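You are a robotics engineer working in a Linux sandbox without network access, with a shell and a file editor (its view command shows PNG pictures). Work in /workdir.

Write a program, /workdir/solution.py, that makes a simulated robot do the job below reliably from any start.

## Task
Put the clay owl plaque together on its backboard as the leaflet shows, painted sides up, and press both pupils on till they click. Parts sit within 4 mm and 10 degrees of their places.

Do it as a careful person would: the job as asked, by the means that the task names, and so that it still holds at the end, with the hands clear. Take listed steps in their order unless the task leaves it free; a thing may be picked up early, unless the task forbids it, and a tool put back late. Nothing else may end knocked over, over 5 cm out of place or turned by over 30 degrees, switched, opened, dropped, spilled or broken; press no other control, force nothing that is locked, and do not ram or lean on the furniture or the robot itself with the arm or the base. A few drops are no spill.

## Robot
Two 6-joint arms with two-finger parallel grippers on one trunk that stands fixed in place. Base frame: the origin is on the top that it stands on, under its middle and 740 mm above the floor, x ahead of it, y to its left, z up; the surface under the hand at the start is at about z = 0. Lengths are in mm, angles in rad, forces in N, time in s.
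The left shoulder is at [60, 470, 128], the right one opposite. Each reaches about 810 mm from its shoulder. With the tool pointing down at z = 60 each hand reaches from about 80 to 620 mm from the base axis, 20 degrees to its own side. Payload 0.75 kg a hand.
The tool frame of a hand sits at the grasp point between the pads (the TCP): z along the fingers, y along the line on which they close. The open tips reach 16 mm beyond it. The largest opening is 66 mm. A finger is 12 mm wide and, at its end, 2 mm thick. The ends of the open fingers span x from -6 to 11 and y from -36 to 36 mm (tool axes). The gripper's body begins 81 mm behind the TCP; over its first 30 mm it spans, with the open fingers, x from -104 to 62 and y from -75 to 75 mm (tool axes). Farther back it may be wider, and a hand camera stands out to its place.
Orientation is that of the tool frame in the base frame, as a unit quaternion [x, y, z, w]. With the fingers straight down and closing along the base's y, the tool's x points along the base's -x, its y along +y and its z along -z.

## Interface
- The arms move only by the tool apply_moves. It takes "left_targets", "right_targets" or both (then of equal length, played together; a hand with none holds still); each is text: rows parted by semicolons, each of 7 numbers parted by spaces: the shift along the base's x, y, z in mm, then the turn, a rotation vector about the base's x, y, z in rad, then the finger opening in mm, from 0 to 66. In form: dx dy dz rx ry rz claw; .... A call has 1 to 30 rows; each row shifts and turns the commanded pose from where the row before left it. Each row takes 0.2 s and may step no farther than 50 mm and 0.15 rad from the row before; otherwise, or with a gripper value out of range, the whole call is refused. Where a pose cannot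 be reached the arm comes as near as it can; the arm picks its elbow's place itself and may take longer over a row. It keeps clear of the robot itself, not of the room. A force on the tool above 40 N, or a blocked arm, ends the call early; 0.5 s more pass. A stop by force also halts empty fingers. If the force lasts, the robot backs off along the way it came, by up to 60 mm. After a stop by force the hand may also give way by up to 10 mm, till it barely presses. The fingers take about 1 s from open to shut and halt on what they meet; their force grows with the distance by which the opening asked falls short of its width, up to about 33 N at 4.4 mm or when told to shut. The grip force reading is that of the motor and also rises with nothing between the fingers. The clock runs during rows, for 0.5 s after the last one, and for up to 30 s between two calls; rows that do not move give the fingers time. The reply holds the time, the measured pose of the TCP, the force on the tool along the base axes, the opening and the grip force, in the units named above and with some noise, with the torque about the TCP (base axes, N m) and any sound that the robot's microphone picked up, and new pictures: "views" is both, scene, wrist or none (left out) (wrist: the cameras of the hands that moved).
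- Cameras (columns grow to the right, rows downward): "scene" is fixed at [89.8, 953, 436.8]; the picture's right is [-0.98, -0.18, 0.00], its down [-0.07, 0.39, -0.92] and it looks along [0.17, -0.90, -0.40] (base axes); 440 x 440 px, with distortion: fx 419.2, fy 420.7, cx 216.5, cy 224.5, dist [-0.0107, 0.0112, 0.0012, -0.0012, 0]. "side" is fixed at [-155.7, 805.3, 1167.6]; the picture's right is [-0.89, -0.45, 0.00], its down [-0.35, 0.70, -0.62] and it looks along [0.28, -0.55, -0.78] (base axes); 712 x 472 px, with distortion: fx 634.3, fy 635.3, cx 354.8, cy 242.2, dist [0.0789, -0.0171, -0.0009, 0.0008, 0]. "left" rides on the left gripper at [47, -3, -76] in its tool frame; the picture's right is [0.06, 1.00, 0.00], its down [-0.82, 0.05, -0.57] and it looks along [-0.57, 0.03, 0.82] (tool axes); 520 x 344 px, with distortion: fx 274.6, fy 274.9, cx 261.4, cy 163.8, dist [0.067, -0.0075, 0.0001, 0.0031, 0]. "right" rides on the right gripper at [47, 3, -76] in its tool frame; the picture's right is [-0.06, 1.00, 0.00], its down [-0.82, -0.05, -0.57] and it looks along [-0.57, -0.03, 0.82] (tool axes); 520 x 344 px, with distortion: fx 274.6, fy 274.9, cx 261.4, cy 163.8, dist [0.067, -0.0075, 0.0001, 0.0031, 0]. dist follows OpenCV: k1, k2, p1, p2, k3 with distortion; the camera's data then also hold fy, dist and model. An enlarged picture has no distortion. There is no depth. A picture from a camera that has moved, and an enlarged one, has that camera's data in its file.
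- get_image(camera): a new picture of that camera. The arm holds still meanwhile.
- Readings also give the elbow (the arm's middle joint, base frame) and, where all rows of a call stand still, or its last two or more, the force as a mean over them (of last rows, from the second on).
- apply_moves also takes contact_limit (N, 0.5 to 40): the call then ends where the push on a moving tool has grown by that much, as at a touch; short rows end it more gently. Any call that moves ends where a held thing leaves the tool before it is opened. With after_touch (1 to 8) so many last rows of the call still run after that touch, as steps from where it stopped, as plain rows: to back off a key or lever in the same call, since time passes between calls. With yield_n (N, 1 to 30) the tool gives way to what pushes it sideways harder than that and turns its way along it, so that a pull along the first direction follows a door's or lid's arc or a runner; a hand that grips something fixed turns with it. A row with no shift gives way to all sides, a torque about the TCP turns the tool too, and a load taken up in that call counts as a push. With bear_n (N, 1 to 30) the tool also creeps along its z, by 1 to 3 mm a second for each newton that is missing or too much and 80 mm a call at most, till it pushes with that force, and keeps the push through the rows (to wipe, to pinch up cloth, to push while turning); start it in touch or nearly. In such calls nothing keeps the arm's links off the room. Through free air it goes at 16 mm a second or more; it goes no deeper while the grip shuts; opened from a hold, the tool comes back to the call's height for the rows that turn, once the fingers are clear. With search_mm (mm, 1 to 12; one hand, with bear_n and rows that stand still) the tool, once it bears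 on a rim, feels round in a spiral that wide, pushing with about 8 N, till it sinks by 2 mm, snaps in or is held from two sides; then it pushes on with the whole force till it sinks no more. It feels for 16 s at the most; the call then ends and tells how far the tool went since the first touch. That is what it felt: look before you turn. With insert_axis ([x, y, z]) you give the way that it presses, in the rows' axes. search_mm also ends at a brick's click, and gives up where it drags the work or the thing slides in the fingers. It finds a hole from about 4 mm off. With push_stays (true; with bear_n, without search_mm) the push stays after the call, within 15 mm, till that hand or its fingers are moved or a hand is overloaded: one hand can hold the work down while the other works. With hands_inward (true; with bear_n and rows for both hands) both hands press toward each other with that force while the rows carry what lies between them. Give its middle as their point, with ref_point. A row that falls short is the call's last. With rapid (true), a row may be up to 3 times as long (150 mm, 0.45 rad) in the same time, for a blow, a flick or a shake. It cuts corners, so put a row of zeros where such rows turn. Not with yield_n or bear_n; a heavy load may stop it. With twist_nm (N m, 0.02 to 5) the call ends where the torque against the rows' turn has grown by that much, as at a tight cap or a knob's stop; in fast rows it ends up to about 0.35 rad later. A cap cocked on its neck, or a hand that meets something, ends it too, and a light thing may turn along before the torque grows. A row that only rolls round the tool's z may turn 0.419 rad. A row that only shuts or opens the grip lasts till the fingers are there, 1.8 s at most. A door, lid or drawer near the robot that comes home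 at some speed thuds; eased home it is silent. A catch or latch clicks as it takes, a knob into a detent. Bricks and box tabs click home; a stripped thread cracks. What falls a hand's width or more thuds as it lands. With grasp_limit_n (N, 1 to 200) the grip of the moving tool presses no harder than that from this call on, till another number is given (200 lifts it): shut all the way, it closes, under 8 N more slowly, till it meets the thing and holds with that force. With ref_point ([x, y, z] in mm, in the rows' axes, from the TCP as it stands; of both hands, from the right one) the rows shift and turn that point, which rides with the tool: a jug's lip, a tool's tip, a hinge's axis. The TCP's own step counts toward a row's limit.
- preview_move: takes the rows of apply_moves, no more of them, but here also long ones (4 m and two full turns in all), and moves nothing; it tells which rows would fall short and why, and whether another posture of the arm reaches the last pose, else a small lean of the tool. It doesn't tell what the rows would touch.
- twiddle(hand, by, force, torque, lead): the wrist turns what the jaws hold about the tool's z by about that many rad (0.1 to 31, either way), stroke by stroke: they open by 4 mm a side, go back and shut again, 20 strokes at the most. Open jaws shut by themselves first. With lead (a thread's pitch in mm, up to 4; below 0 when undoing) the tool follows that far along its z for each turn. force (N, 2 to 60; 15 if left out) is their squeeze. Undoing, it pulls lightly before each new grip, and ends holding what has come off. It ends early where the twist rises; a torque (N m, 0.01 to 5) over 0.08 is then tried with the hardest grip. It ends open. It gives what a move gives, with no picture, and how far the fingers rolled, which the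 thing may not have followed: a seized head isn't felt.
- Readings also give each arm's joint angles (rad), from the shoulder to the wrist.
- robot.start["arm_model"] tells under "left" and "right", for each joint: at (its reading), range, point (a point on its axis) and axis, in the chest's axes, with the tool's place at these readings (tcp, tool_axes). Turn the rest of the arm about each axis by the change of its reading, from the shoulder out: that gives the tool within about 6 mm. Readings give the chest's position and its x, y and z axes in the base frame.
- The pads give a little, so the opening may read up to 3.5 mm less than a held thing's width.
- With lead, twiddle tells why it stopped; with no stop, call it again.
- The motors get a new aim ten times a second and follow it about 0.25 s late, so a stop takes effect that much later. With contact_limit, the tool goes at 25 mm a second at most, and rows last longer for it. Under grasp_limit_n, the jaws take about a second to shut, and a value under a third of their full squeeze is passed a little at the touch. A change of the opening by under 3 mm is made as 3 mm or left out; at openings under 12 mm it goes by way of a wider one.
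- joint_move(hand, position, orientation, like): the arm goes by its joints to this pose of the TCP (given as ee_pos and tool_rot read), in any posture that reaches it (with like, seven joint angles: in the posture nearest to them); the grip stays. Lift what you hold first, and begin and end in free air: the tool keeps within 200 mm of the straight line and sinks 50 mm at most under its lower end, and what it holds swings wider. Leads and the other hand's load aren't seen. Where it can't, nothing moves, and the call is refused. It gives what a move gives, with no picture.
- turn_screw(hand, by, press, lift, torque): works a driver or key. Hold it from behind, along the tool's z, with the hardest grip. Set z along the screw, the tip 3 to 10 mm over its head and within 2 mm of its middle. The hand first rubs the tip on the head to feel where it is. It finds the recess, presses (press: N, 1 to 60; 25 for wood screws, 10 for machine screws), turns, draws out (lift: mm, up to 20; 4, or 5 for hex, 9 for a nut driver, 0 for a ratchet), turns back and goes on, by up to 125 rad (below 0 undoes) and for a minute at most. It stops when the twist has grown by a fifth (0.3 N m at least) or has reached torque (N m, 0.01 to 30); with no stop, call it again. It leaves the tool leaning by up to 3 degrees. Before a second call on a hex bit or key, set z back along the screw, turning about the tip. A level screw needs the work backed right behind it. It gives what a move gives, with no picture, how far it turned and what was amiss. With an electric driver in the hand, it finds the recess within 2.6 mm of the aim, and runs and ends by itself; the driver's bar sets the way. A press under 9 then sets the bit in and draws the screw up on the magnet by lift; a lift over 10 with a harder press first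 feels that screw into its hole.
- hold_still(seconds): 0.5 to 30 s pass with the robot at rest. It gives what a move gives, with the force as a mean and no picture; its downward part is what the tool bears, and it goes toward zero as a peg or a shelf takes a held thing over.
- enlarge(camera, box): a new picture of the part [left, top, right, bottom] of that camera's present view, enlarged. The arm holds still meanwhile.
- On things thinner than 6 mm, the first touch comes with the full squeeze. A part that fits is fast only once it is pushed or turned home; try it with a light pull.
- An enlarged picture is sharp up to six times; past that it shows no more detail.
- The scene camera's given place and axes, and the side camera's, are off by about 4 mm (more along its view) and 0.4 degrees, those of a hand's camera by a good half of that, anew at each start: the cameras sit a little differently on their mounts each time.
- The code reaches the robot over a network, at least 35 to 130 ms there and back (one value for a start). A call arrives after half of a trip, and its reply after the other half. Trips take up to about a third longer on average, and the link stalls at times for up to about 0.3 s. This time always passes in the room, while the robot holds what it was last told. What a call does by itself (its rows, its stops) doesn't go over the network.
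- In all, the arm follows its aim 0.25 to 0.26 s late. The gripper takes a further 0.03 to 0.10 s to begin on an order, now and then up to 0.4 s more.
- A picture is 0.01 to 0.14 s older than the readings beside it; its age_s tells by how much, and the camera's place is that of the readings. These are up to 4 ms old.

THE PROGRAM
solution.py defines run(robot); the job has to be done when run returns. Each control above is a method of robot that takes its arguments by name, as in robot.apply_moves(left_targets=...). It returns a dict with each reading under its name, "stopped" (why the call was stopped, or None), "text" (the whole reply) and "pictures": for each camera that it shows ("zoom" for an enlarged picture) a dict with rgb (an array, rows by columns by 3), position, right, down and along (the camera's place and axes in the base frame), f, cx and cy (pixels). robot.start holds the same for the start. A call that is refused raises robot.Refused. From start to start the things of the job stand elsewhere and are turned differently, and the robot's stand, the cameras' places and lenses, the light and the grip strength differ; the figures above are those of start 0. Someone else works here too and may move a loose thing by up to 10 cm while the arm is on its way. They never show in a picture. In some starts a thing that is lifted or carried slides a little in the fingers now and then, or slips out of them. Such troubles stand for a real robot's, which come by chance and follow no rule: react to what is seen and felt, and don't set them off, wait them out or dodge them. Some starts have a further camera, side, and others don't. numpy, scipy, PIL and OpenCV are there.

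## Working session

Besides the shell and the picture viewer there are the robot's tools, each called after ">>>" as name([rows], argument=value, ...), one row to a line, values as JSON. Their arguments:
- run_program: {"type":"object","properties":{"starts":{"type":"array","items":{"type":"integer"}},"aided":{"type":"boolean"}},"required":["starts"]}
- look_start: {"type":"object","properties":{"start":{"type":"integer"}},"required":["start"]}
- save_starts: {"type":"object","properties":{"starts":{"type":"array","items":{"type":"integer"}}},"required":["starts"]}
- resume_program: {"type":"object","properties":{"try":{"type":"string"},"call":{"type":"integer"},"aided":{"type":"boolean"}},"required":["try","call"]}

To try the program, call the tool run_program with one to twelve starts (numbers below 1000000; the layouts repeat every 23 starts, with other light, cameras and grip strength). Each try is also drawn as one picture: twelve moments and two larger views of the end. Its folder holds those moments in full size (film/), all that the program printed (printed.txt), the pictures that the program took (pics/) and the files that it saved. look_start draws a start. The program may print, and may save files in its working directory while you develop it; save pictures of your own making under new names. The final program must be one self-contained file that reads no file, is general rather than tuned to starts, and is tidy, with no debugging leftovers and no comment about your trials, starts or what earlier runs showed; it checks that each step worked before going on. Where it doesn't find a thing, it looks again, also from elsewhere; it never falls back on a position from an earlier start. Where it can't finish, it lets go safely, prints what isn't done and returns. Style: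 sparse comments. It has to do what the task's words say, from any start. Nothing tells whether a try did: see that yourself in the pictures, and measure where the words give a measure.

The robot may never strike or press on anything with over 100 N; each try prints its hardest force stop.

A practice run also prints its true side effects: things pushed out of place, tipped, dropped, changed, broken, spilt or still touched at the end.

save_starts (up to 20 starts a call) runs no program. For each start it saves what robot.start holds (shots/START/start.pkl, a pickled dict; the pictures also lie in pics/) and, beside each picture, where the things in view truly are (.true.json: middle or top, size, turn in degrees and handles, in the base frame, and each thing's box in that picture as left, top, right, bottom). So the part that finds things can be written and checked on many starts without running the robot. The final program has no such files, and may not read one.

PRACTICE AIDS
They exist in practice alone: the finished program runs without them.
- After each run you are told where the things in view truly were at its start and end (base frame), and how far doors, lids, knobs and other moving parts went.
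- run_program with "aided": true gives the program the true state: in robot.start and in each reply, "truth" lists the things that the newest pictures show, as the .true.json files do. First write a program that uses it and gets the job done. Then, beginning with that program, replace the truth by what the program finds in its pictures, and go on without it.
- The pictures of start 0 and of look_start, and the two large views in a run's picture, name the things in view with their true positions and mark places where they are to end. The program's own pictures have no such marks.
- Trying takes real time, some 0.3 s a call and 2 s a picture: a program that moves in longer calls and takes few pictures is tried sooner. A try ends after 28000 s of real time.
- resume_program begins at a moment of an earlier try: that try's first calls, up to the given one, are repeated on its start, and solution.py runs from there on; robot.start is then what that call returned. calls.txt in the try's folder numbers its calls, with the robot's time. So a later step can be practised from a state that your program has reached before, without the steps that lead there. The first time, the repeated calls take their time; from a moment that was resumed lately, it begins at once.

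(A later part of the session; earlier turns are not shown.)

```bash
cd /workdir && sed -n 1100,1520p solution.py
```

```text
                piece.merit = 3 * score + np.dot(judge(piece), (0.3, 1.5)) - norm(piece.place - place) / 100
                tries.append(piece)
    tries += [refine(Piece(kind, guess @ middle @ flat(0, 0, yaw) @ inv(middle), FREE), (8, 4), 8) for yaw in yaws]
    for count, reaches, sweep in ((120, (8, 4), 6), (30, (8, 4, 3), 0), (12, (5, 3, 2.5), 0), (4, (4, 2.5), 0)):
        tries = sorted(tries, key=lambda p: -p.merit)[:count]
        tries += [Piece(kind, p.T @ flip, p.own) for p in tries if count < 100]
        tries = [refine(p, reaches, sweep) for p in tries]
    best = max(tries, key=lambda p: p.merit + 4 * pattern(p))
    if best.seen(0.7 if on_edge(guess) else 0.8, 20) and judge(best)[0] > -0.4:
        best.own, best.merit = FREE, SURE + 0.1
        return best


class Relief:
    """Heights over a grid."""

    def __init__(self, origin, cell, heights):
        self.origin, self.cell, self.heights = origin, cell, heights

    @classmethod
    def of(cls, bodies, centre, margin, half=160, cell=0.4):
        relief = cls(centre[:2] - half, cell, np.zeros((int(2 * half / cell),) * 2, np.float32))
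        for corners in sorted((apply(b.T, c) for b in bodies for c in b.model.convex), key=lambda c: c[:, 2].max()):
            relief.fill(corners, corners[:, 2].max())
        return relief.widened(margin)

    def fill(self, corners, height):
        hull = cv2.convexHull(((corners[:, 1::-1] - self.origin[::-1]) / self.cell).round().astype(np.int32))
        cv2.fillConvexPoly(self.heights, hull, float(height))

    def widened(self, margin):
        disc = cv2.getStructuringElement(cv2.MORPH_ELLIPSE, (2 * round(margin / self.cell) + 1,) * 2)
        return Relief(self.origin, self.cell, cv2.dilate(self.heights, disc))

    def gaps(self, points):
        """How far the points are above it."""
        i, j = np.clip(((points[:, :2] - self.origin) / self.cell + 0.5).astype(int), 0,
                       np.array(self.heights.shape) - 1).T
        return points[:, 2] - self.heights[i, j]

    def gap(self, points):
        return self.gaps(points).min()


class Room:
    """What has been seen of the table, and what rises from it: the robot's stand, the leaflet, the wall."""

    STEP = 4
    SPOTS = GRID[::STEP, ::STEP]

    def __init__(self):
        self.bare, self.taken, self.hint = np.zeros((3,) + self.SPOTS.shape[:2], bool)
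        self.looked = np.zeros(self.SPOTS.shape[:2])
        self.shape()

    def note(self, chart, kinds):
        def coarse(mask):
            return cv2.blur(mask.astype(np.float32), (self.STEP, self.STEP))[::self.STEP, ::self.STEP] > 0.7

        seen = coarse(chart.seen)
        self.bare |= coarse(chart.seen & ~chart.odd)
        self.taken |= coarse(chart.odd)
        self.hint[seen] = coarse(sum((chart.likeness(kind) > 0.5 for kind in kinds), chart.odd * 0) > 0)[seen]
        self.looked += np.minimum(cv2.distanceTransform(seen.astype(np.uint8), cv2.DIST_L2, 3) / 5, 1)
        self.shape()

    def shape(self):
        x, y = np.moveaxis(self.SPOTS, -1, 0)
        solid = (self.taken & ~self.bare).astype(np.uint8)
        leaflet = cv2.morphologyEx(solid * (x > 480), cv2.MORPH_OPEN, np.ones((3, 25), np.uint8))
        heights = np.minimum(np.maximum.accumulate(leaflet, 0).cumsum(0) * 2 * CELL * self.STEP, 290)
        self.wall = y[0, np.sum(self.bare & (x > 170), 0) >= 6].min(initial=-530) - 3
        heights[y < self.wall] = 600
        for *centre, radius, height in ((0, 0, 54, 70), (60, 470, 112, 70), (60, -470, 112, 70)):
            heights = np.maximum(heights, height * (norm(self.SPOTS - centre, axis=-1) < radius))
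        self.relief = Relief(self.SPOTS[0, 0], CELL * self.STEP, heights.astype(np.float32))
        self.near, self.far = self.relief.widened(6), self.relief.widened(24)

    def wanted(self):
        """How much a look at each spot promises."""
        x, y = np.moveaxis(self.SPOTS, -1, 0)
        likely = (self.near.heights == 0) * (x > 25) * (0.1 + (x < 660) * (y > -590) * (y < 520))
        return likely * (0.15 ** self.looked + 25 * self.hint * 0.35 ** self.looked)

    def forget(self, place, radius):
        self.looked[norm(self.SPOTS - place, axis=-1) < radius] = -0.7


# ---------------------------------------------------------------- planning

NEVER = np.inf
TILTS = np.array([0, 10, -10, 20, -20, 30, -30]) * DEG
STEEP = np.outer(np.arange(40, 151, 10), (1, -1)).ravel() * DEG
HEADINGS = np.arange(24) * PI / 12
STANDOFF = pose((22, 0, -55))
HOVER = 67.0
SLACK = 5.0
Plan = collections.namedtuple("Plan", "cost piece grasp opening spot")


class Grasp:
    """A way to hold a piece: the tool's pose in the piece's frame, with the fingertips some height over its sole."""

    def __init__(self, arm, kind, grip, heading, tilt, height):
        x, y, _, self.width, *extra = grip
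        turned = aimed(0, 0, 0, heading, tilt)
        pad, low = (turned @ PADS)[:3, 3], apply(turned, blade(16))[:, 2].min()
        self.hold = pose((x - pad[0], y - pad[1], height - low)) @ turned
        self.arm, self.kind, self.tilt = arm, kind, tilt
        self.effort = 1.5 * (tilt / 0.35) ** 2 + 0.03 * norm((x, y) - kind.centre) + sum(extra) + 1.5 * (height - 2)


def grasps(arms, piece, tilts=TILTS):
    kind, heights = piece.kind, (2, 5) if piece.own is FREE else (2,)
    return [Grasp(arm, kind, grip, heading, tilt, height)
            for arm, grip, tilt, height in itertools.product(arms, kind.grips, tilts, heights)
            for heading in (HEADINGS if kind.round else (grip[2] - PI / 2, grip[2] + PI / 2))]


class Planner:
    def __init__(self, bench, room):
        self.bench, self.room, self.failed = bench, room, []

    def relief(self, place, margin, without=None):
        things = [b for b in self.bench.plaque + self.bench.loose
                  if b is not without and norm(b.T[:2, 3] - place[:2]) < b.model.radius + 150]
        return Relief.of(things, place, margin)

    def overview(self, without=None):
        """A coarse relief of all the things, with a wide margin."""
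        things = [b for b in self.bench.plaque + self.bench.loose if b is not without]
        return Relief.of(things, np.array([300, 0]), 18, 800, 4.0)

    def posture(self, arm, tools):
        """The cost of standing at these poses: for a stretched arm, and for passing near the room's fixtures."""
        cost = 0.0
        for T in tools:
            if arm.strain(T, self.room.wall):
                return NEVER
            q = arm.needed(T)
            points = apply(T, hand_points(40)[::3])
            if self.room.near.gap(points) < -1:
                return NEVER
            cost = max(cost, 35 * max(0, 1.05 - q[2]) ** 2 + 4 * max(0, abs(q[5]) - 2.6) + 2 * max(0, abs(q[3]) - 0.7)
                       + 3 * (self.room.far.gap(points) < -1) + max(0, 14 - arm.leeway(q)))
        failures = sum(a is arm and norm(between(T, tools[0]) / spread(7, 30, 7, 12)) < 1 for a, T in self.failed)
        return cost + 7 * failures

    def taking(self, grasp, T, relief):
        """The cost of taking up a piece that lies at T, and the opening to come in with."""
        tool = T @ grasp.hold
        cost = self.posture(grasp.arm, (tool, tool @ STANDOFF, raised(tool, 40)))
        if cost < NEVER:
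            for extra, price in ((20, 0), (14, 0.5), (9, 2), (6, 5)):
                opening = min(round(grasp.width + extra), WIDE)
                if relief is None or relief.gap(apply(tool, hand_points(opening))) > -0.5:
                    return cost + price + grasp.effort, opening
        return NEVER, WIDE

    def drop(self, hold, width, T, relief):
        """How far above T a piece has to be let go for the fingers to stay clear."""
        points = np.vstack([finger_points(round(width + extra)) for extra in (0, SLACK)])
        return max(0.0, -relief.gap(apply(T @ hold, points)))

    def setting(self, arm, hold, width, T, relief):
        """The cost of setting a piece at T."""
        cost = self.posture(arm, (T @ hold, raised(T, max(HOVER - T[2, 3], 15)) @ hold))
        drop = self.drop(hold, width, T, relief) if cost < NEVER and relief else 0
        return cost + (drop / 5) ** 2 if drop < 13 else NEVER

    def seating(self, arm, kind, hold, width, T, relief):
        """The least cost of setting a piece on its seat, and the pose for it; a round piece may be turned."""
        poses = [T @ flat(0, 0, yaw) for yaw in (HEADINGS if kind.round else (0,))]
        return min(((self.setting(arm, hold, width, P, relief), P) for P in poses), key=lambda c: c[0])

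    def choose(self, piece, T):
        """The best grasp, its opening, and where to set the piece down for the other hand if no grasp does it all."""
        options = grasps(self.bench.arms, piece)
        here, there = self.relief(piece.place, 2, piece), self.relief(T[:3, 3], 0.8, piece)
        take, opening = np.array([self.taking(g, piece.T, here) for g in options]).T
        costs = {}
        for g in options:
            key = (g.arm, g.tilt, round(g.hold[2, 3], 1)) if piece.kind.round else g
            if key not in costs:
                costs[key] = self.seating(g.arm, g.kind, g.hold, g.width, T, there)[0]
            costs[g] = costs[key]
        seat = np.array([costs[g] for g in options])
        i, spot = np.argmin(take + seat), None
        cost = take[i] + seat[i]
        if cost > 12:
            first, second = np.argsort(take)[:8], np.argsort(seat + [g.effort for g in options])[:8]
            for S in self.clearings(piece):
                there = [(take[j] + self.setting(options[j].arm, options[j].hold, 0, S, None), j) for j in first]
                if min(there)[0] + 8 < cost:
                    total = 8 + min(there)[0] + min(self.taking(options[j], S, None)[0] + seat[j] for j in second)
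                    if total < cost:
                        cost, i, spot = total, min(there)[1], S
        if cost > 24 and lean_of(piece.T) > 0.55:
            return self.righting(piece, here)
        return Plan(cost, piece, options[i], opening[i], spot)

    def righting(self, piece, relief):
        """The plan for a toppled piece: to take it from above and set it down as level as the wrist allows."""
        overview, plans = self.overview(piece), [Plan(NEVER, piece, None, None, None)]
        options = [(*self.taking(g, piece.T, relief), g) for g in grasps(self.bench.arms, piece, STEEP)
                   if overview.gap(apply(piece.T @ g.hold, BULK)) > 9]
        for sign in (1, -1):
            for take, opening, g in sorted((o for o in options if o[2].tilt * sign > 0), key=lambda o: o[0])[:3]:
                cost, spot = self.resting(g.arm, piece, g.hold, piece.place)
                plans.append(Plan((take - g.effort + cost) / 10, piece, g, opening, spot))
        return min(plans, key=lambda plan: plan.cost)

    def resting(self, arm, piece, hold, near):
        """The cost and pose of setting a piece on a free part of the table, leaning if the arm can't turn it level."""
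        overview, tilt, options = self.overview(piece), lean_of(hold @ DOWN), [(NEVER, None)]
        for S, lean in itertools.product(self.clearings(piece), np.arange(max(0, tilt - 1.25), tilt + 0.1, 0.12)):
            T = S @ pose(R=rot(lean * unit(np.cross(UP, hold[:3, 2]))))
            T = raised(T, -apply(T, np.vstack([piece.model.corners, apply(hold, blade(16))]))[:, 2].min())
            if overview.gap(apply(T @ hold, BULK)) > 9:
                cost = self.setting(arm, hold, 0, T, None) + 2 * (tilt - lean) ** 2 + 20 * lean
                options.append((cost + norm(T[:2, 3] - near) / 100, T))
        return min(options, key=lambda o: o[0])

    def touches(self, piece, T):
        """Costs, arms and tool poses for putting the shut fingertips on the middle of a piece at T."""
        relief, options = self.relief(T[:3, 3], 1, piece), []
        for arm, heading, tilt in itertools.product(self.bench.arms, HEADINGS, TILTS):
            tool = aimed(0, 0, 0, heading, tilt)
            tip = min(apply(tool, blade(16)), key=lambda p: p[2]) if tilt else apply(tool, TIP)
            tool = pose(apply(T, (*piece.kind.centre, piece.kind.top * (T[2, 2] > 0))) - tip) @ tool
            if relief.gap(apply(tool, finger_points(0))) > 0:
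                options.append((self.posture(arm, (tool, tool @ STANDOFF)) + (tilt / 0.35) ** 2, arm, tool))
        return sorted(options, key=lambda o: o[0])

    def pressing(self, pupil):
        """The arm and tool pose for putting the fingertips on a pupil's dome."""
        options = []
        for arm, heading, tilt in itertools.product(self.bench.arms, HEADINGS, TILTS[:5]):
            tool = aimed(0, 0, 0, heading, tilt)
            tool = pose(apply(pupil.T, (0, 0, 4)) - apply(tool, TIP + 8 * UP)) @ tool
            change = 1 if arm.parked else 0.2 * abs(arm.needed(tool)[5] - arm.q[5])
            options.append((self.posture(arm, (tool, tool @ STANDOFF)) + (tilt / 0.17) ** 2 + change, arm, tool))
        return min(options, key=lambda o: o[0])[1:]

    def shift(self, piece):
        """A short free way along which to slide a piece that can't be taken up as it lies, and what it leads to."""
        ground, relief, ways = self.relief(piece.place, 0, piece), self.relief(piece.place, 3, piece), []
        sole = apply(piece.T, piece.kind.sole)
        options = grasps(self.bench.arms, piece, TILTS[[0, 3, 4]])
        for length, heading in itertools.product((20, 35, 55, 80), HEADINGS[::2]):
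            way = length * rot_z(yaw_of(self.bench.board.T) + heading)[:, 0]
            passed = np.vstack([sole + t * way for t in np.linspace(0.1, 1, 10)])
            if min(ground.gap(passed), self.room.relief.gap(passed)) > min(0, ground.gap(sole)) - 2:
                T = flat(*piece.place + way[:2], yaw_of(piece.T)) @ flat(*-piece.kind.centre)
                under = -ground.gaps(apply(T, piece.kind.sole))
                cost = min(40, *(self.taking(g, raised(T, under.max()), relief)[0] for g in options))
                ways.append((cost + length / 15 + 12 * np.mean(under < under.max() - 1), way))
        return min(ways, key=lambda w: w[0], default=(NEVER, None))

    def vantages(self, place, normal=UP):
        """Arms and poses that show a place from three sides, best along a normal."""
        options, chosen = [], []
        for arm, heading, tilt in itertools.product(self.bench.arms, HEADINGS[::2], (-0.5, -0.25, 0, 0.25)):
            T = aimed(0, 0, 0, heading, tilt)
            T = pose((*place, 25) - apply(T, (-80, 0, 90))) @ T
            if T[2, 3] > 90:
                slant = 1 - abs((T @ arm.lens)[:3, 2] @ normal)
                options.append((self.posture(arm, [T]) + 2 * arm.parked + 8 * slant, arm, T))
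        for cost, arm, T in sorted(options, key=lambda o: o[0]):
            if cost < NEVER and all(abs(wrap(heading_of(T) - heading_of(P))) > 1 for _, P in chosen):
                chosen.append((arm, T))
        return chosen[:3]

    def clearings(self, piece):
        """Poses for a piece on the freest parts of the table's middle."""
        relief = Relief(self.room.near.origin, self.room.near.cell, self.room.near.heights + ~self.room.bare)
        for body in self.bench.plaque + self.bench.loose:
            for corners in body.model.convex if body is not piece else ():
                relief.fill(apply(body.T, corners), 1)
        space = cv2.distanceTransform((relief.heights == 0).astype(np.uint8), cv2.DIST_L2, 5) * relief.cell
        x, y = np.moveaxis(Room.SPOTS, -1, 0)
        appeal = np.where((space > piece.kind.span + 14) & (x > 90) & (x < 480), 2000 - abs(y) + space / 2, 0)
        for _ in range(12):
            if appeal.max() > 0:
                spot = Room.SPOTS[np.unravel_index(appeal.argmax(), appeal.shape)]
                appeal[norm(Room.SPOTS - spot, axis=-1) < 45] = 0
                yield from (flat(*spot, yaw) @ flat(*-piece.kind.centre) for yaw in HEADINGS[::2])

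    def headroom(self, arm, poses):
        """How far to raise each pose so that the held piece would pass over everything even if it tipped."""
        if not arm.held:
            return np.zeros(len(poses))
        relief = self.overview()
        relief.heights = np.maximum(relief.heights, 10)
        sole = apply(inv(PADS) @ arm.held.T, arm.held.kind.sole[::5])
        points = apply(PADS, np.vstack([sole @ rot_y(tip * DEG) for tip in (-32, 32)]))
        return np.maximum(0, [4 - relief.gap(apply(T, points)) for T in poses])

    def highest(self, arm, T, lift):
        """The pose T raised by as much of lift as the arm reaches."""
        return next((raised(T, z) for z in np.arange(lift, 0, -4) if not arm.strain(raised(T, z), self.room.wall)), T)

    def route(self, arm, goal):
        """Poses from the tool to the goal that hop over what is in the way."""
        relief = Relief(self.room.relief.origin, self.room.relief.cell, np.zeros_like(self.room.relief.heights) + 22)
        if self.bench.board:
            relief.fill(apply(self.bench.board.T, self.bench.board.model.corners), 56)
        for corners in (apply(p.T, p.model.corners) for p in self.bench.loose if p.own is FREE):
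            relief.fill(corners, max(corners[:, 2].max(), 56))
        relief.heights = np.maximum(relief.widened(12).heights, self.room.near.heights)
        points = hand_points(WIDE)[::3]
        if arm.held:
            points = np.vstack([points, apply(arm.held.T, arm.held.model.points[::15])])
        start, routes = arm.tool, []
        for via in ((), (300, 220), (260, 120), (360, 320), (220, 260)):
            stops = [start, goal]
            if via:
                middle = arm.leg(start, goal)
                middle = middle[len(middle) // 2]
                stops.insert(1, pose((via[0], via[1] * arm.sign, middle[2, 3]), middle[:3, :3]))
            poses = [start] + [T for A, B in zip(stops, stops[1:]) for T in arm.leg(A, B)]
            way = np.r_[0, np.cumsum(norm(np.diff([T[:2, 3] for T in poses], axis=0), axis=1) + 4)]
            ramps = 0.5 * np.maximum(abs(way[:, None] - way) - 25, 0)
            lifts = np.max(np.maximum(0, [9 - relief.gap(apply(T, points)) for T in poses]) - ramps, axis=1)
            extras = np.max(self.headroom(arm, poses) - ramps, axis=1) - lifts
            poses = [self.highest(arm, raised(T, lift), extra) for T, lift, extra in zip(poses, lifts, extras)]
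            strain = sum(arm.strain(T, self.room.wall) for T in poses[2:-1])
            routes.append((100 * strain + max(0, lifts.max() - 70), len(routes), poses))
            if routes[-1][0] == 0:
                break
        poses = min(routes)[2]
        up = arm.leg(start, poses[0], 16) if poses[0][2, 3] > start[2, 3] + 1 else []
        down = arm.leg(poses[-1], goal, 16) if poses[-1][2, 3] > goal[2, 3] + 1 else []
        return up + poses[1:] + down


# ---------------------------------------------------------------- the job

class Setback(Exception):
    """A step didn't work and is to be tried afresh."""


class Job:
    def __init__(self, robot):
        self.bench, self.room = Bench(robot), Room()
        self.planner, self.arms = Planner(self.bench, self.room), self.bench.arms
        self.seats = [seat for step in leaflet_steps() for seat in step]
        self.backboard, self.active, self.attempt, self.outlooks = backboard(), self.arms[0], None, []
        self.surveyed, self.inspected, self.board_lost, self.fallen = False, False, False, None
        for arm in self.arms:
            picture = Picture(robot.start["pictures"][arm.side])
            picture.lens = arm.lens
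            self.bench.calibrate(arm, picture)

    # moving

    def travel(self, arm, goal):
        self.active, arm.parked = arm, False
        arm.sync()
        arm.glide(self.planner.route(arm, goal))

    def park(self, arms):
        for arm in arms:
            if not arm.parked:
                self.travel(arm, aimed(290, 430 * arm.sign, 210, 0, -0.35))
                arm.parked = True

    def go(self, arm, goal):
        self.park(other for other in self.arms if other is not arm)
        self.travel(arm, goal)

    def approach(self, arm, target, points, tolerance):
        """Comes down to the target's level with some points of the tool over their places; returns their miss."""
        for _ in range(18):
            height = arm.tool[2, 3] - target[2, 3]
            miss = norm((apply(arm.tool, points) - apply(target, points))[:, :2], axis=1).max()
            if height < -1 or height < 1.5 and miss < tolerance:
                break
            if arm.push - arm.free_push > 20:
                raise Setback("the hand has met something")
            step = 0 if miss > tolerance and height < 4.5 else np.clip(0.55 * height, 2.5, 12)
            arm.steer(raised(target, height - step))
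        return miss

    def sink(self, arm, target, limit):
        """Lowers the tool to the target; False if something bears it up before, with limit newtons."""
        level = arm.tool[2, 3]
        while arm.tool[2, 3] > target[2, 3] + 0.6:
            behind = arm.tool[2, 3] - level
            if behind > 6 + limit or behind > 2 and arm.push - arm.free_push > limit:
                return False
            miss = between(arm.tool, target)[:3]
            step = np.r_[0.6 * (miss[:2] - np.clip(miss[:2], -0.3, 0.3)), np.clip(miss[2], -4, -1.5), 0, 0, 0]
            height = arm.tool[2, 3]
            arm.nudge(step)
            level = level + step[2] if arm.tool[2, 3] > height + 0.6 * step[2] else arm.tool[2, 3]
        return True

    def lift(self, arm, height):
        arm.glide(arm.leg(arm.tool, raised(arm.tool, height), 12))

    # looking

    def due(self):
        return collections.Counter(seat.kind for seat in self.seats if not seat.piece)

    def discard(self, piece):
        if piece in self.bench.loose:
            self.bench.loose.remove(piece)
            self.room.forget(piece.place, 140)

    def look(self, arm, slack=0.0):
        picture = arm.picture()
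        self.bench.drift(arm)
        for piece in self.bench.update(arm, picture, slack):
            self.discard(piece)
        return picture

    def scan(self, arm, picture):
        """Notes the room and any pieces in a picture that aren't known for sure."""
        bench, due, hand = self.bench, self.due(), self.bench.hand(arm)
```

```bash
cd /workdir && sed -n 1520,2026p solution.py
```

```text
        bench, due, hand = self.bench, self.due(), self.bench.hand(arm)
        known = bench.plaque + [p for p in bench.loose if p.merit > SURE and (p.edges < 25 or p.support > 0.8)]
        chart = Chart(picture, arm.table_tone, hand, known)
        fresh = []
        for piece in chart.pieces(picture, due, known + hand):
            rivals = [p for p in bench.loose if norm(p.place - piece.place) < 0.5 * max(p.kind.span, piece.kind.span)]
            if all(p.merit < piece.merit or p.support < piece.support - 0.08 for p in rivals):
                kept = next((p for p in rivals if p.kind is piece.kind), piece)
                vars(kept).update(vars(piece), tries=kept.tries)
                bench.loose = [p for p in bench.loose if p not in rivals] + [kept]
                fresh += [kept] if kept.merit > SURE else []
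        for kind in due:
            ranked = sorted((p for p in bench.loose if p.kind is kind), key=lambda p: -p.merit - (p in fresh))
            for piece in ranked[due[kind]:]:
                bench.loose.remove(piece)
                self.room.forget(piece.place, 40)
        self.room.note(Chart(picture, arm.table_tone, hand, bench.plaque + bench.loose), due)

    def find_board(self, arm, picture):
        """Looks for the board anywhere in a picture and takes the mounted pieces along to it."""
        bench, best = self.bench, None
        first, doubt, board = bench.board is None, bench.doubt, bench.board or Piece(self.backboard, np.eye(4), None)
        bench.board, places = board, {b: b.T for b in [board] + bench.mounted}
        for _, T in Chart(picture, arm.table_tone, bench.hand(arm), []).guesses(self.backboard, whole=False):
            for body in places:
                body.T = T @ inv(places[board]) @ places[body]
            bench.doubt = doubt.copy()
            bench.loosen_board(12, 6)
            result = bench.trial(arm, picture, bench.plaque + bench.hand(arm))
            proof = sum(result[0][b].edges * (result[0][b].support - 0.6) for b in places)
            if result[0][board].seen(0.75, 100) and (not best or proof > best[0]):
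                best = proof, {b: b.T for b in places}, result
        bench.doubt = doubt
        for body in places:
            body.T = (best[1] if best else places)[body]
        if best:
            bench.accept(arm, picture, *best[2])
        elif first:
            bench.board = None
        return bool(best)

    def meet_board(self, arm, views=3):
        """Looks at the board from several sides, which also shows how far the arm's readings are off."""
        bench, good = self.bench, 0
        for x, y, z, heading in ((260, 20, 205, 0), (370, 150, 190, -1.5), (300, 0, 170, 0.7), (320, 60, 230, 0),
                                 (220, 80, 230, -0.5), (400, 60, 200, -2.4), (230, -30, 200, 0.3)):
            arm.claw = WIDE
            self.go(arm, aimed(x, y * arm.sign, z, heading * arm.sign, -0.35))
            picture = arm.picture()
            bench.drift(arm)
            if not arm.calibrated:
                bench.calibrate(arm, picture)
            if not good:
                arm.table_tone = table_tone(picture)
            result = bench.board and bench.trial(arm, picture, bench.plaque + bench.hand(arm), 10)
            if result and result[0][bench.board].seen(0.8, 100):
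                bench.accept(arm, picture, *result)
            elif good or not self.find_board(arm, picture):
                continue
            good += 1
            if good == views:
                self.scan(arm, picture)
                return
        if not good:
            raise Setback("the backboard is not to be seen")

    def map_outlooks(self, arm, picture):
        """Poses from which to search the table, and how well each shows each spot."""
        free = 1 - grown(picture.cover(self.bench.hand(arm)), 4).astype(np.uint8)
        free[[0, -1]] = free[:, [0, -1]] = 0
        quality = np.minimum(cv2.distanceTransform(free, cv2.DIST_L2, 3) / 45, 1)
        spots = np.dstack([Room.SPOTS[::2, ::2], np.full(Room.SPOTS[::2, ::2].shape[:2], 10)])
        for x, y, z, heading in itertools.product((190, 260, 330, 400), range(-30, 400, 80), (190, 250), HEADINGS[::3]):
            T = aimed(x, y * arm.sign, z, heading, -0.3)
            if arm.strain(T, -np.inf) == 0 and norm(T[:2, 3] - arm.shoulder[:2]) > 220:
                X = apply(inv(T @ arm.lens), spots)
                shown = lookup(quality, picture.pixels(X)) * (X[..., 2] > 30) * (norm(X, axis=-1) < 1.8 * z + 100)
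                self.outlooks.append((arm, T, shown.astype(np.float16)))

    def view(self, arm, T):
        arm.claw, self.attempt = WIDE, (arm, T)
        self.go(arm, T)
        self.attempt = None
        picture = self.look(arm, 16)
        self.scan(arm, picture)
        return picture

    def lacking(self, kinds):
        return self.due() & kinds - collections.Counter(p.kind for p in self.bench.loose)

    def search(self, kinds, views):
        """Looks round till enough pieces of these kinds are known."""
        for _ in range(views):
            if not self.lacking(kinds):
                return
            wanted = self.room.wanted()[::2, ::2]
            ranked = sorted(self.outlooks, key=lambda o: -np.sum(wanted * o[2]) * (1 + (o[0] is self.active)))
            arm, T, shown = next((o for o in ranked if self.planner.posture(o[0], o[1:2]) < 3), ranked[0])
            self.view(arm, T)
            self.room.looked += 0.15 * cv2.resize(shown.astype(np.float32), self.room.looked.shape[::-1])

    def hunt(self, seat, place):
        """Looks for a seat's piece that has fallen near a place; if it stands on edge, also at one of its faces."""
        bench, kind = self.bench, seat.kind
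        wanted = collections.Counter({kind: self.due()[kind]})

        def spy(arm, T, guess):
            picture = self.view(arm, T)
            self.planner.failed.append((arm, T))
            known = bench.plaque + bench.loose
            if self.lacking(wanted):
                return find_stray(picture, arm.table_tone, kind, bench.hand(arm), known, place, guess)

        for vantage in self.planner.vantages(place):
            stray = self.lacking(wanted) and spy(*vantage, self.seat_pose(seat))
            if stray and on_edge(stray.T):
                stray = spy(*self.planner.vantages(stray.place, stray.T[:3, 2])[0], stray.T)
            if stray and self.lacking(wanted):
                bench.loose.append(stray)

    # handling

    def seat_pose(self, seat):
        if seat.host:
            return seat.host.piece.T @ inv(seat.host.T) @ seat.T
        return self.bench.board.T @ seat.T

    def take(self, piece, grasp, opening):
        arm, planned = grasp.arm, piece.T

        def place():
            unturned = rot(np.cross(planned[:3, 2], piece.T[:3, 2])) @ planned[:3, :3]
            return pose(piece.T[:3, 3], unturned) if piece.kind.round else piece.T

        arm.claw, self.attempt = opening if piece.merit > SURE else WIDE, (arm, planned @ grasp.hold)
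        caution = 10 * (piece.own is FREE) + 15 * (grasp.tilt in STEEP)
        failures = sum(norm(T[:2, 3] - piece.place) < piece.kind.span for _, T in self.planner.failed)
        self.go(arm, raised(planned @ grasp.hold @ STANDOFF, caution))
        picture = self.look(arm, 36)
        self.scan(arm, picture)
        if piece not in self.bench.loose or not piece.seen(max(0.5, 0.65 - 0.05 * failures), 20):
            self.discard(piece)
            raise Setback("it isn't where it was")
        if upended(picture, piece, self.bench.hand(arm) + self.bench.plaque):
            self.fallen = piece.place
            self.discard(piece)
            raise Setback("it lies the other way up")
        self.attempt = None
        cost, opening = self.planner.taking(grasp, place(), self.planner.relief(piece.place, 1.5, piece))
        if cost == NEVER or norm(between(planned, place()) / spread(14, 14, 10, 10)) > 1:
            raise Setback("it lies otherwise than planned for")
        arm.claw, self.attempt = opening, (arm, place() @ grasp.hold)
        arm.glide(arm.leg(arm.tool, raised(place() @ grasp.hold, 24 + caution), 16))
        self.look(arm, 4)
        if piece not in self.bench.loose:
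            raise Setback("it has moved")
        target = place() @ grasp.hold
        room = (opening - grasp.width) / 2
        above = pose(12 * unit(UP - target[2, 1] * target[:3, 1])) @ target
        if self.approach(arm, above, TIP[None], min(1.5, room - 2)) > min(3.5, room - 1):
            raise Setback("the hand won't settle over it")
        if not self.sink(arm, target, 5) and arm.tool[2, 3] > target[2, 3] + 3:
            raise Setback("the fingers have landed on something")
        arm.grip(0)
        if not -4.5 < arm.opening - grasp.width < 2.5:
            raise Setback("the fingers didn't close on it as they should")
        self.bench.loose.remove(piece)
        arm.held, piece.carried, piece.width, self.fallen = piece, True, grasp.width, None
        piece.T = inv(arm.tool) @ place()
        piece.T[1, 3] = inv(grasp.hold)[1, 3]
        self.lift(arm, 22)
        self.check_hold(arm)

    def check_hold(self, arm):
        """Finds how the piece sits in the fingers now, and returns the picture."""
        piece, before = arm.held, arm.held.T
        piece.own = spread(2, 2, 3, 3)
        picture = self.look(arm, 10)
        if arm.opening < piece.width - 8:
            raise Setback("it has slipped out")
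        if not piece.seen(0.8, 12):
            tries = []
            backdrop = self.bench.hand(arm)[:2] + [Body(b.model, b.T, measured=False) for b in self.bench.plaque]
            slips = [pose((x, 0, z), rot_y(a * DEG)) for a in range(-45, 46, 15) for x in (-8, 0, 8) for z in (-3, 4)]
            for slip in slips + [flat(0, 0, twist * DEG) for twist in (-22, -11, 11, 22)]:
                tries.append(Body(piece.model, PADS @ slip @ inv(PADS) @ before, spread(4, 4, 8, 4), carried=True))
                fit(picture, Body(None, arm.tool), backdrop + tries[-1:], np.eye(1), (8, 4, 2.5), 12)
            best = max(tries, key=lambda b: (b.support - 0.6) * b.edges ** 0.5)
            if best.seen(max(0.75, piece.support + 0.15), 12):
                piece.T, piece.support, piece.edges = best.T, best.support, best.edges
        return picture

    def check_board(self, arm):
        """Looks at the plaque, and at the piece held over it."""
        picture, plaque = self.check_hold(arm) if arm.held else self.look(arm, 10), self.bench.plaque
        if sum(b.edges * (b.support - 0.5) for b in plaque) < 8 and not self.find_board(arm, picture):
            self.board_lost = True
            raise Setback("the backboard isn't where it was")
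        if arm.held and not arm.held.seen(0.6, 12):
            raise Setback("it sits askew in the fingers")

    def let_go(self, arm, T, own):
        """Opens the fingers; the piece is expected to come to rest at T."""
        piece, arm.held = arm.held, None
        piece.carried, piece.T, piece.own = False, T, own
        self.bench.loose.append(piece)
        arm.grip(piece.width + SLACK)

    def set_down(self, arm, T):
        self.attempt = arm, T @ inv(arm.held.T)
        self.go(arm, raised(T, 30) @ inv(arm.held.T))
        self.check_hold(arm)
        if self.planner.posture(arm, [T @ inv(arm.held.T)]) == NEVER:
            raise Setback("it has turned in the fingers")
        self.approach(arm, raised(T, 5) @ inv(arm.held.T), TIP[None], 3)
        self.sink(arm, raised(T, 0.5) @ inv(arm.held.T), 4)
        piece, T, self.attempt = arm.held, arm.tool @ arm.held.T, None
        self.let_go(arm, flat(*T[:2, 3], yaw_of(T)), ON_TABLE)
        if lean_of(T) > 0.5:
            self.fallen = piece.place
            self.discard(piece)
        self.lift(arm, 35)

    def adopt(self, seat, piece):
        """Counts a piece as mounted if it was just seen to lie on this seat, or heard to click onto it."""
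        T = self.seat_pose(seat)
        miss = between(flat(*T[:2, 3], yaw_of(piece.T if piece.kind.round else T), T[2, 3]), piece.T)
        seen = piece in self.bench.loose and piece.seen(0.55, 15) and all(abs(miss) < spread(2.8, 3 + seat.snaps, 7, 9))
        if seen or self.clicked(seat):
            piece.T = flat(*piece.T[:2, 3], yaw_of(piece.T), T[2, 3] + seat.snaps * miss[2]) if seen else T
            piece.own = spread(0.6, 1, 0.05, 1) if seat.snaps else ON_PEGS
            self.bench.loose = [p for p in self.bench.loose if p is not piece]
            self.bench.mounted.append(piece)
            seat.piece, self.fallen = piece, None
        return bool(seat.piece)

    def confirm(self, seat, piece):
        """Looks from other sides whether a piece lies on its seat."""
        self.fallen = self.seat_pose(seat)[:2, 3]
        for arm, vantage in self.planner.vantages(self.fallen):
            self.discard(piece)
            arm.claw = WIDE
            self.go(arm, vantage)
            self.check_board(arm)
            piece.T, piece.own = self.seat_pose(seat), NEAR_SEAT
            self.bench.loose.append(piece)
            self.look(arm, 6)
            if self.adopt(seat, piece):
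                return
        self.discard(piece)
        raise Setback("it doesn't sit on its pegs")

    def insert(self, arm, seat, place):
        """Threads the held piece onto its pegs and lowers it as far as the fingers can go along."""
        piece = arm.held

        def tool_for(z):
            tool = raised(place(), z - place()[2, 3]) @ inv(piece.T)
            if arm.strain(tool, self.room.wall) > 0.03:
                raise Setback("held like this, it can't be set on")
            return tool

        for _ in range(3):
            self.go(arm, self.planner.highest(arm, tool_for(HOVER), *self.planner.headroom(arm, [tool_for(HOVER)])))
            self.check_board(arm)
            if norm(between(arm.tool, tool_for(HOVER)) / spread(15, 200, 10, 10)) < 1:
                break
        for offset in (0, 0, 1.2, -1.2):
            if (arm.tool @ piece.T)[2, 3] > seat.tips + 25:
                arm.steer(tool_for(seat.tips + 20))
            arm.steer(tool_for(seat.tips + 9))
            self.check_board(arm)
            aside = pose(offset * rot_z(heading_of(arm.tool))[:, 0])
            if self.approach(arm, aside @ tool_for(seat.tips + 0.5), apply(piece.T, piece.kind.sockets), 0.8) < 1.8:
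                T = place()
                drop = self.planner.drop(inv(piece.T), piece.width, T, self.planner.relief(T[:3, 3], 0.8))
                level = min(T[2, 3] + drop, seat.tips - 4)
                self.sink(arm, aside @ tool_for(level + 0.3), 9)
                self.check_hold(arm)
                if self.clicked(seat) or (arm.tool @ piece.T)[2, 3] < max(level + 1.5, seat.tips - 5):
                    return
            self.lift(arm, seat.tips + 14 - (arm.tool @ piece.T)[2, 3])
        raise Setback("it won't go on its pegs")

    def mount(self, arm, seat):
        piece = arm.held
        piece.tries += 1
        relief = self.planner.relief(self.seat_pose(seat)[:3, 3], 0.8)
        cost, T = self.planner.seating(arm, piece.kind, inv(piece.T), piece.width, self.seat_pose(seat), relief)
        if cost == NEVER:
            raise Setback("held like this, it can't be set on")
        turn, self.attempt = inv(self.seat_pose(seat)) @ T, (arm, T @ inv(piece.T))
        self.insert(arm, seat, lambda: self.seat_pose(seat) @ turn)
        self.fallen, self.attempt = T[:2, 3], None
        self.let_go(arm, self.seat_pose(seat) @ turn, NEAR_SEAT)
        self.lift(arm, HOVER + 12 - T[2, 3])
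        arm.grip(WIDE)
        self.look(arm, 6)
        if not self.adopt(seat, piece):
            self.confirm(seat, piece)

    def clicks(self):
        return sum(arm.clicks for arm in self.arms)

    def clicked(self, seat):
        return seat.snaps and self.clicks() > seat.clicks_before

    def done(self, seat):
        return bool(seat.piece) and (not seat.snaps or self.clicked(seat))

    def press(self, seat):
        """Pushes on a pupil, with the fingertips a little apart, till it clicks."""
        pupil = seat.piece
        arm, tool = self.planner.pressing(pupil)
        before, arm.claw, self.attempt = pupil.T[:3, 3], WIDE, (arm, tool)
        self.go(arm, tool @ STANDOFF)
        self.check_board(arm)
        if pupil.edges >= 15 and pupil.support < 0.45:
            self.bench.mounted.remove(pupil)
            seat.piece, self.attempt = None, None
            return self.confirm(seat, pupil)
        arm.grip(7)
        arm.glide(arm.leg(arm.tool, raised(pose(pupil.T[:3, 3] - before) @ tool, 16), 16))
        self.check_board(arm)
        tool = pose(pupil.T[:3, 3] - before) @ tool
        if self.approach(arm, raised(tool, 5), TIP[None], 0.8) > 1.8:
            raise Setback("the hand won't settle over it")
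        self.sink(arm, raised(tool, -2), 4)
        seat.presses += 1
        for _ in range(24):
            miss = between(tool, arm.tool)
            if self.done(seat) or norm(miss[:2]) > 4.5 or miss[2] < -5:
                break
            # A slow push may meet the force stop too early, as that counts the joints' friction too.
            if seat.presses > 1 and miss[2] < 2 and arm.push > 12:
                arm.bear(min(10 + 4 * seat.presses, 26))
                break
            arm.bear(2)
        self.lift(arm, 30)
        if not self.done(seat):
            raise Setback("it hasn't clicked")

    def drag(self, piece):
        """Slides a piece that the fingers can't get round to where they can."""
        cost, way = self.planner.shift(piece)
        options = [o for o in self.planner.touches(piece, piece.T) if o[0] + cost < NEVER
                   and self.planner.posture(o[1], [pose(way) @ o[2]]) < NEVER]
        if not options:
            return False
        _, arm, tool = options[0]
        before, arm.claw, self.attempt = piece.place, WIDE, (arm, tool)
        self.go(arm, raised(tool @ STANDOFF, 10))
        self.look(arm, 36)
        if piece not in self.bench.loose or norm(piece.place - before) > 12:
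            raise Setback("it isn't where it was")
        tool = flat(*piece.place - before) @ tool
        arm.grip(0)
        arm.glide(arm.leg(arm.tool, raised(tool, 24), 16))
        self.approach(arm, raised(tool, 12), TIP[None], 3)
        self.sink(arm, raised(tool, 3), 3)
        arm.wipe(way, 3)
        self.lift(arm, 50)
        arm.grip(WIDE)
        self.bench.loose.remove(piece)
        self.scan(arm, self.look(arm, 16))
        self.fallen = before + way[:2]
        self.room.forget(before, 90)
        return True

    def fetch(self, seat):
        """Takes up a piece for this seat, or else moves one to where it can be taken as needed."""
        if self.fallen is not None:
            self.hunt(seat, self.fallen)
        self.search(collections.Counter([seat.kind]), 8)
        T, pieces = self.seat_pose(seat), [p for p in self.bench.loose if p.kind is seat.kind]
        if not pieces:
            self.fallen = self.bench.board.place if self.fallen is None else self.fallen
            raise Setback("it can't be found")
        strays = [p for p in pieces if p.own is FREE]
        if any(self.adopt(seat, p) for p in strays):
            return
        plans = [self.planner.choose(p, T) for p in strays or pieces]
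        cost, piece, grasp, opening, spot = min(plans, key=lambda p: p.cost + norm(p.piece.place - T[:2, 3]) / 200)
        if cost > 24 and self.drag(piece):
            return
        if cost == NEVER:
            self.discard(piece)
            raise Setback("it can't be reached")
        self.take(piece, grasp, opening)
        if spot is not None:
            self.set_down(grasp.arm, spot)

    def put_aside(self, arm):
        cost, spot = self.planner.resting(arm, arm.held, inv(arm.held.T), arm.tool[:2, 3])
        if cost == NEVER:
            raise Setback("there is no place to set it down")
        self.set_down(arm, spot)

    def recover(self):
        """Gets the hand clear after a setback; a piece that has failed twice to go on is put aside."""
        arm = self.active
        self.bench.loose = [p for p in self.bench.loose if p.own is not NEAR_SEAT]
        arm.send([arm.aim])
        if arm.held and arm.opening < arm.held.width - 8:
            self.fallen = (arm.tool @ arm.held.T @ pose(arm.held.model.middle))[:2, 3]
            self.room.forget(self.fallen, 140)
            arm.held = None
        if not arm.held:
            arm.grip(max(arm.opening + 6, arm.claw))
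        self.lift(arm, np.clip(100 - arm.tool[2, 3], 0, 45))
        if self.board_lost:
            self.meet_board(next(a for a in (arm, *self.arms) if not a.held), 2)
            self.board_lost = False
        if arm.held and arm.held.tries % 2 == 0:
            self.put_aside(arm)

    def insist(self, what, step, done, tries):
        """Repeats a step till something is done; whatever goes wrong, the hand gets clear and tries afresh."""
        trouble, reason = False, "it took too many attempts"
        for _ in range(tries):
            try:
                if trouble:
                    self.recover()
                    trouble = False
                if not done():
                    step()
                if done():
                    return
            except Exception as error:
                self.planner.failed += [self.attempt] if self.attempt else []
                trouble, reason, self.attempt = True, error, None
        raise Setback(f"{what}: {reason}")

    def survey(self):
        for arm in self.arms:
            if not any(o[0] is arm for o in self.outlooks):
                self.meet_board(arm)
                self.map_outlooks(arm, arm.picture())
        self.view(self.arms[1], aimed(330, -320, 230, -PI / 2, -0.3))
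        self.search(self.due(), 30)
        self.surveyed = True

    def advance(self, seat):
        holder = next((arm for arm in self.arms if arm.held), None)
        if seat.piece:
            self.press(seat)
        elif holder:
            self.mount(holder, seat)
        else:
            self.fetch(seat)

    def fill(self, seat):
        seat.clicks_before = self.clicks()
        self.insist(seat.kind.name, lambda: self.advance(seat), lambda: self.done(seat), 20)

    def inspect(self):
        """Looks over the plaque from three sides; a piece that has left its seat is due again."""
        supports = collections.defaultdict(list)
        for arm, vantage in self.planner.vantages(self.bench.board.place):
            arm.claw = WIDE
            self.go(arm, vantage)
            self.check_board(arm)
            for seat in self.seats:
                supports[seat] += [seat.piece.support] if seat.piece.edges >= 25 else []
        for seat in self.seats:
            if max(supports[seat], default=1) < 0.3:
                self.bench.mounted.remove(seat.piece)
                seat.piece = None
        self.inspected = True

    def assemble(self):
        self.insist("the first look round", self.survey, lambda: self.surveyed, 6)
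        for seat in self.seats:
            self.fill(seat)
        self.insist("the last look", self.inspect, lambda: self.inspected, 3)
        for seat in self.seats:
            if not seat.piece:
                self.fill(seat)

    def clear(self):
        for arm in self.arms:
            if arm.held:
                self.put_aside(arm)
        self.park(self.arms)

    def withdraw(self):
        """Lets go of what is held and takes the hands away."""
        try:
            self.insist("clearing the hands", self.clear, lambda: all(a.parked and not a.held for a in self.arms), 5)
        finally:
            for arm in self.arms:
                if arm.held:
                    self.sink(arm, raised(arm.tool, -apply(arm.tool @ arm.held.T, arm.held.kind.sole)[:, 2].min()), 4)
                    arm.grip(arm.opening + 2 * SLACK)
                    self.lift(arm, 60)


def run(robot):
    job = Job(robot)
    for stage in (job.assemble, job.withdraw):
        try:
            stage()
        except Exception as error:
            print("Stopped at", error)
    left = [seat.kind.name for seat in job.seats if not job.done(seat)]
    print("Not done: " + ", ".join(left) if left else "The owl is put together and both pupils have clicked.")
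```

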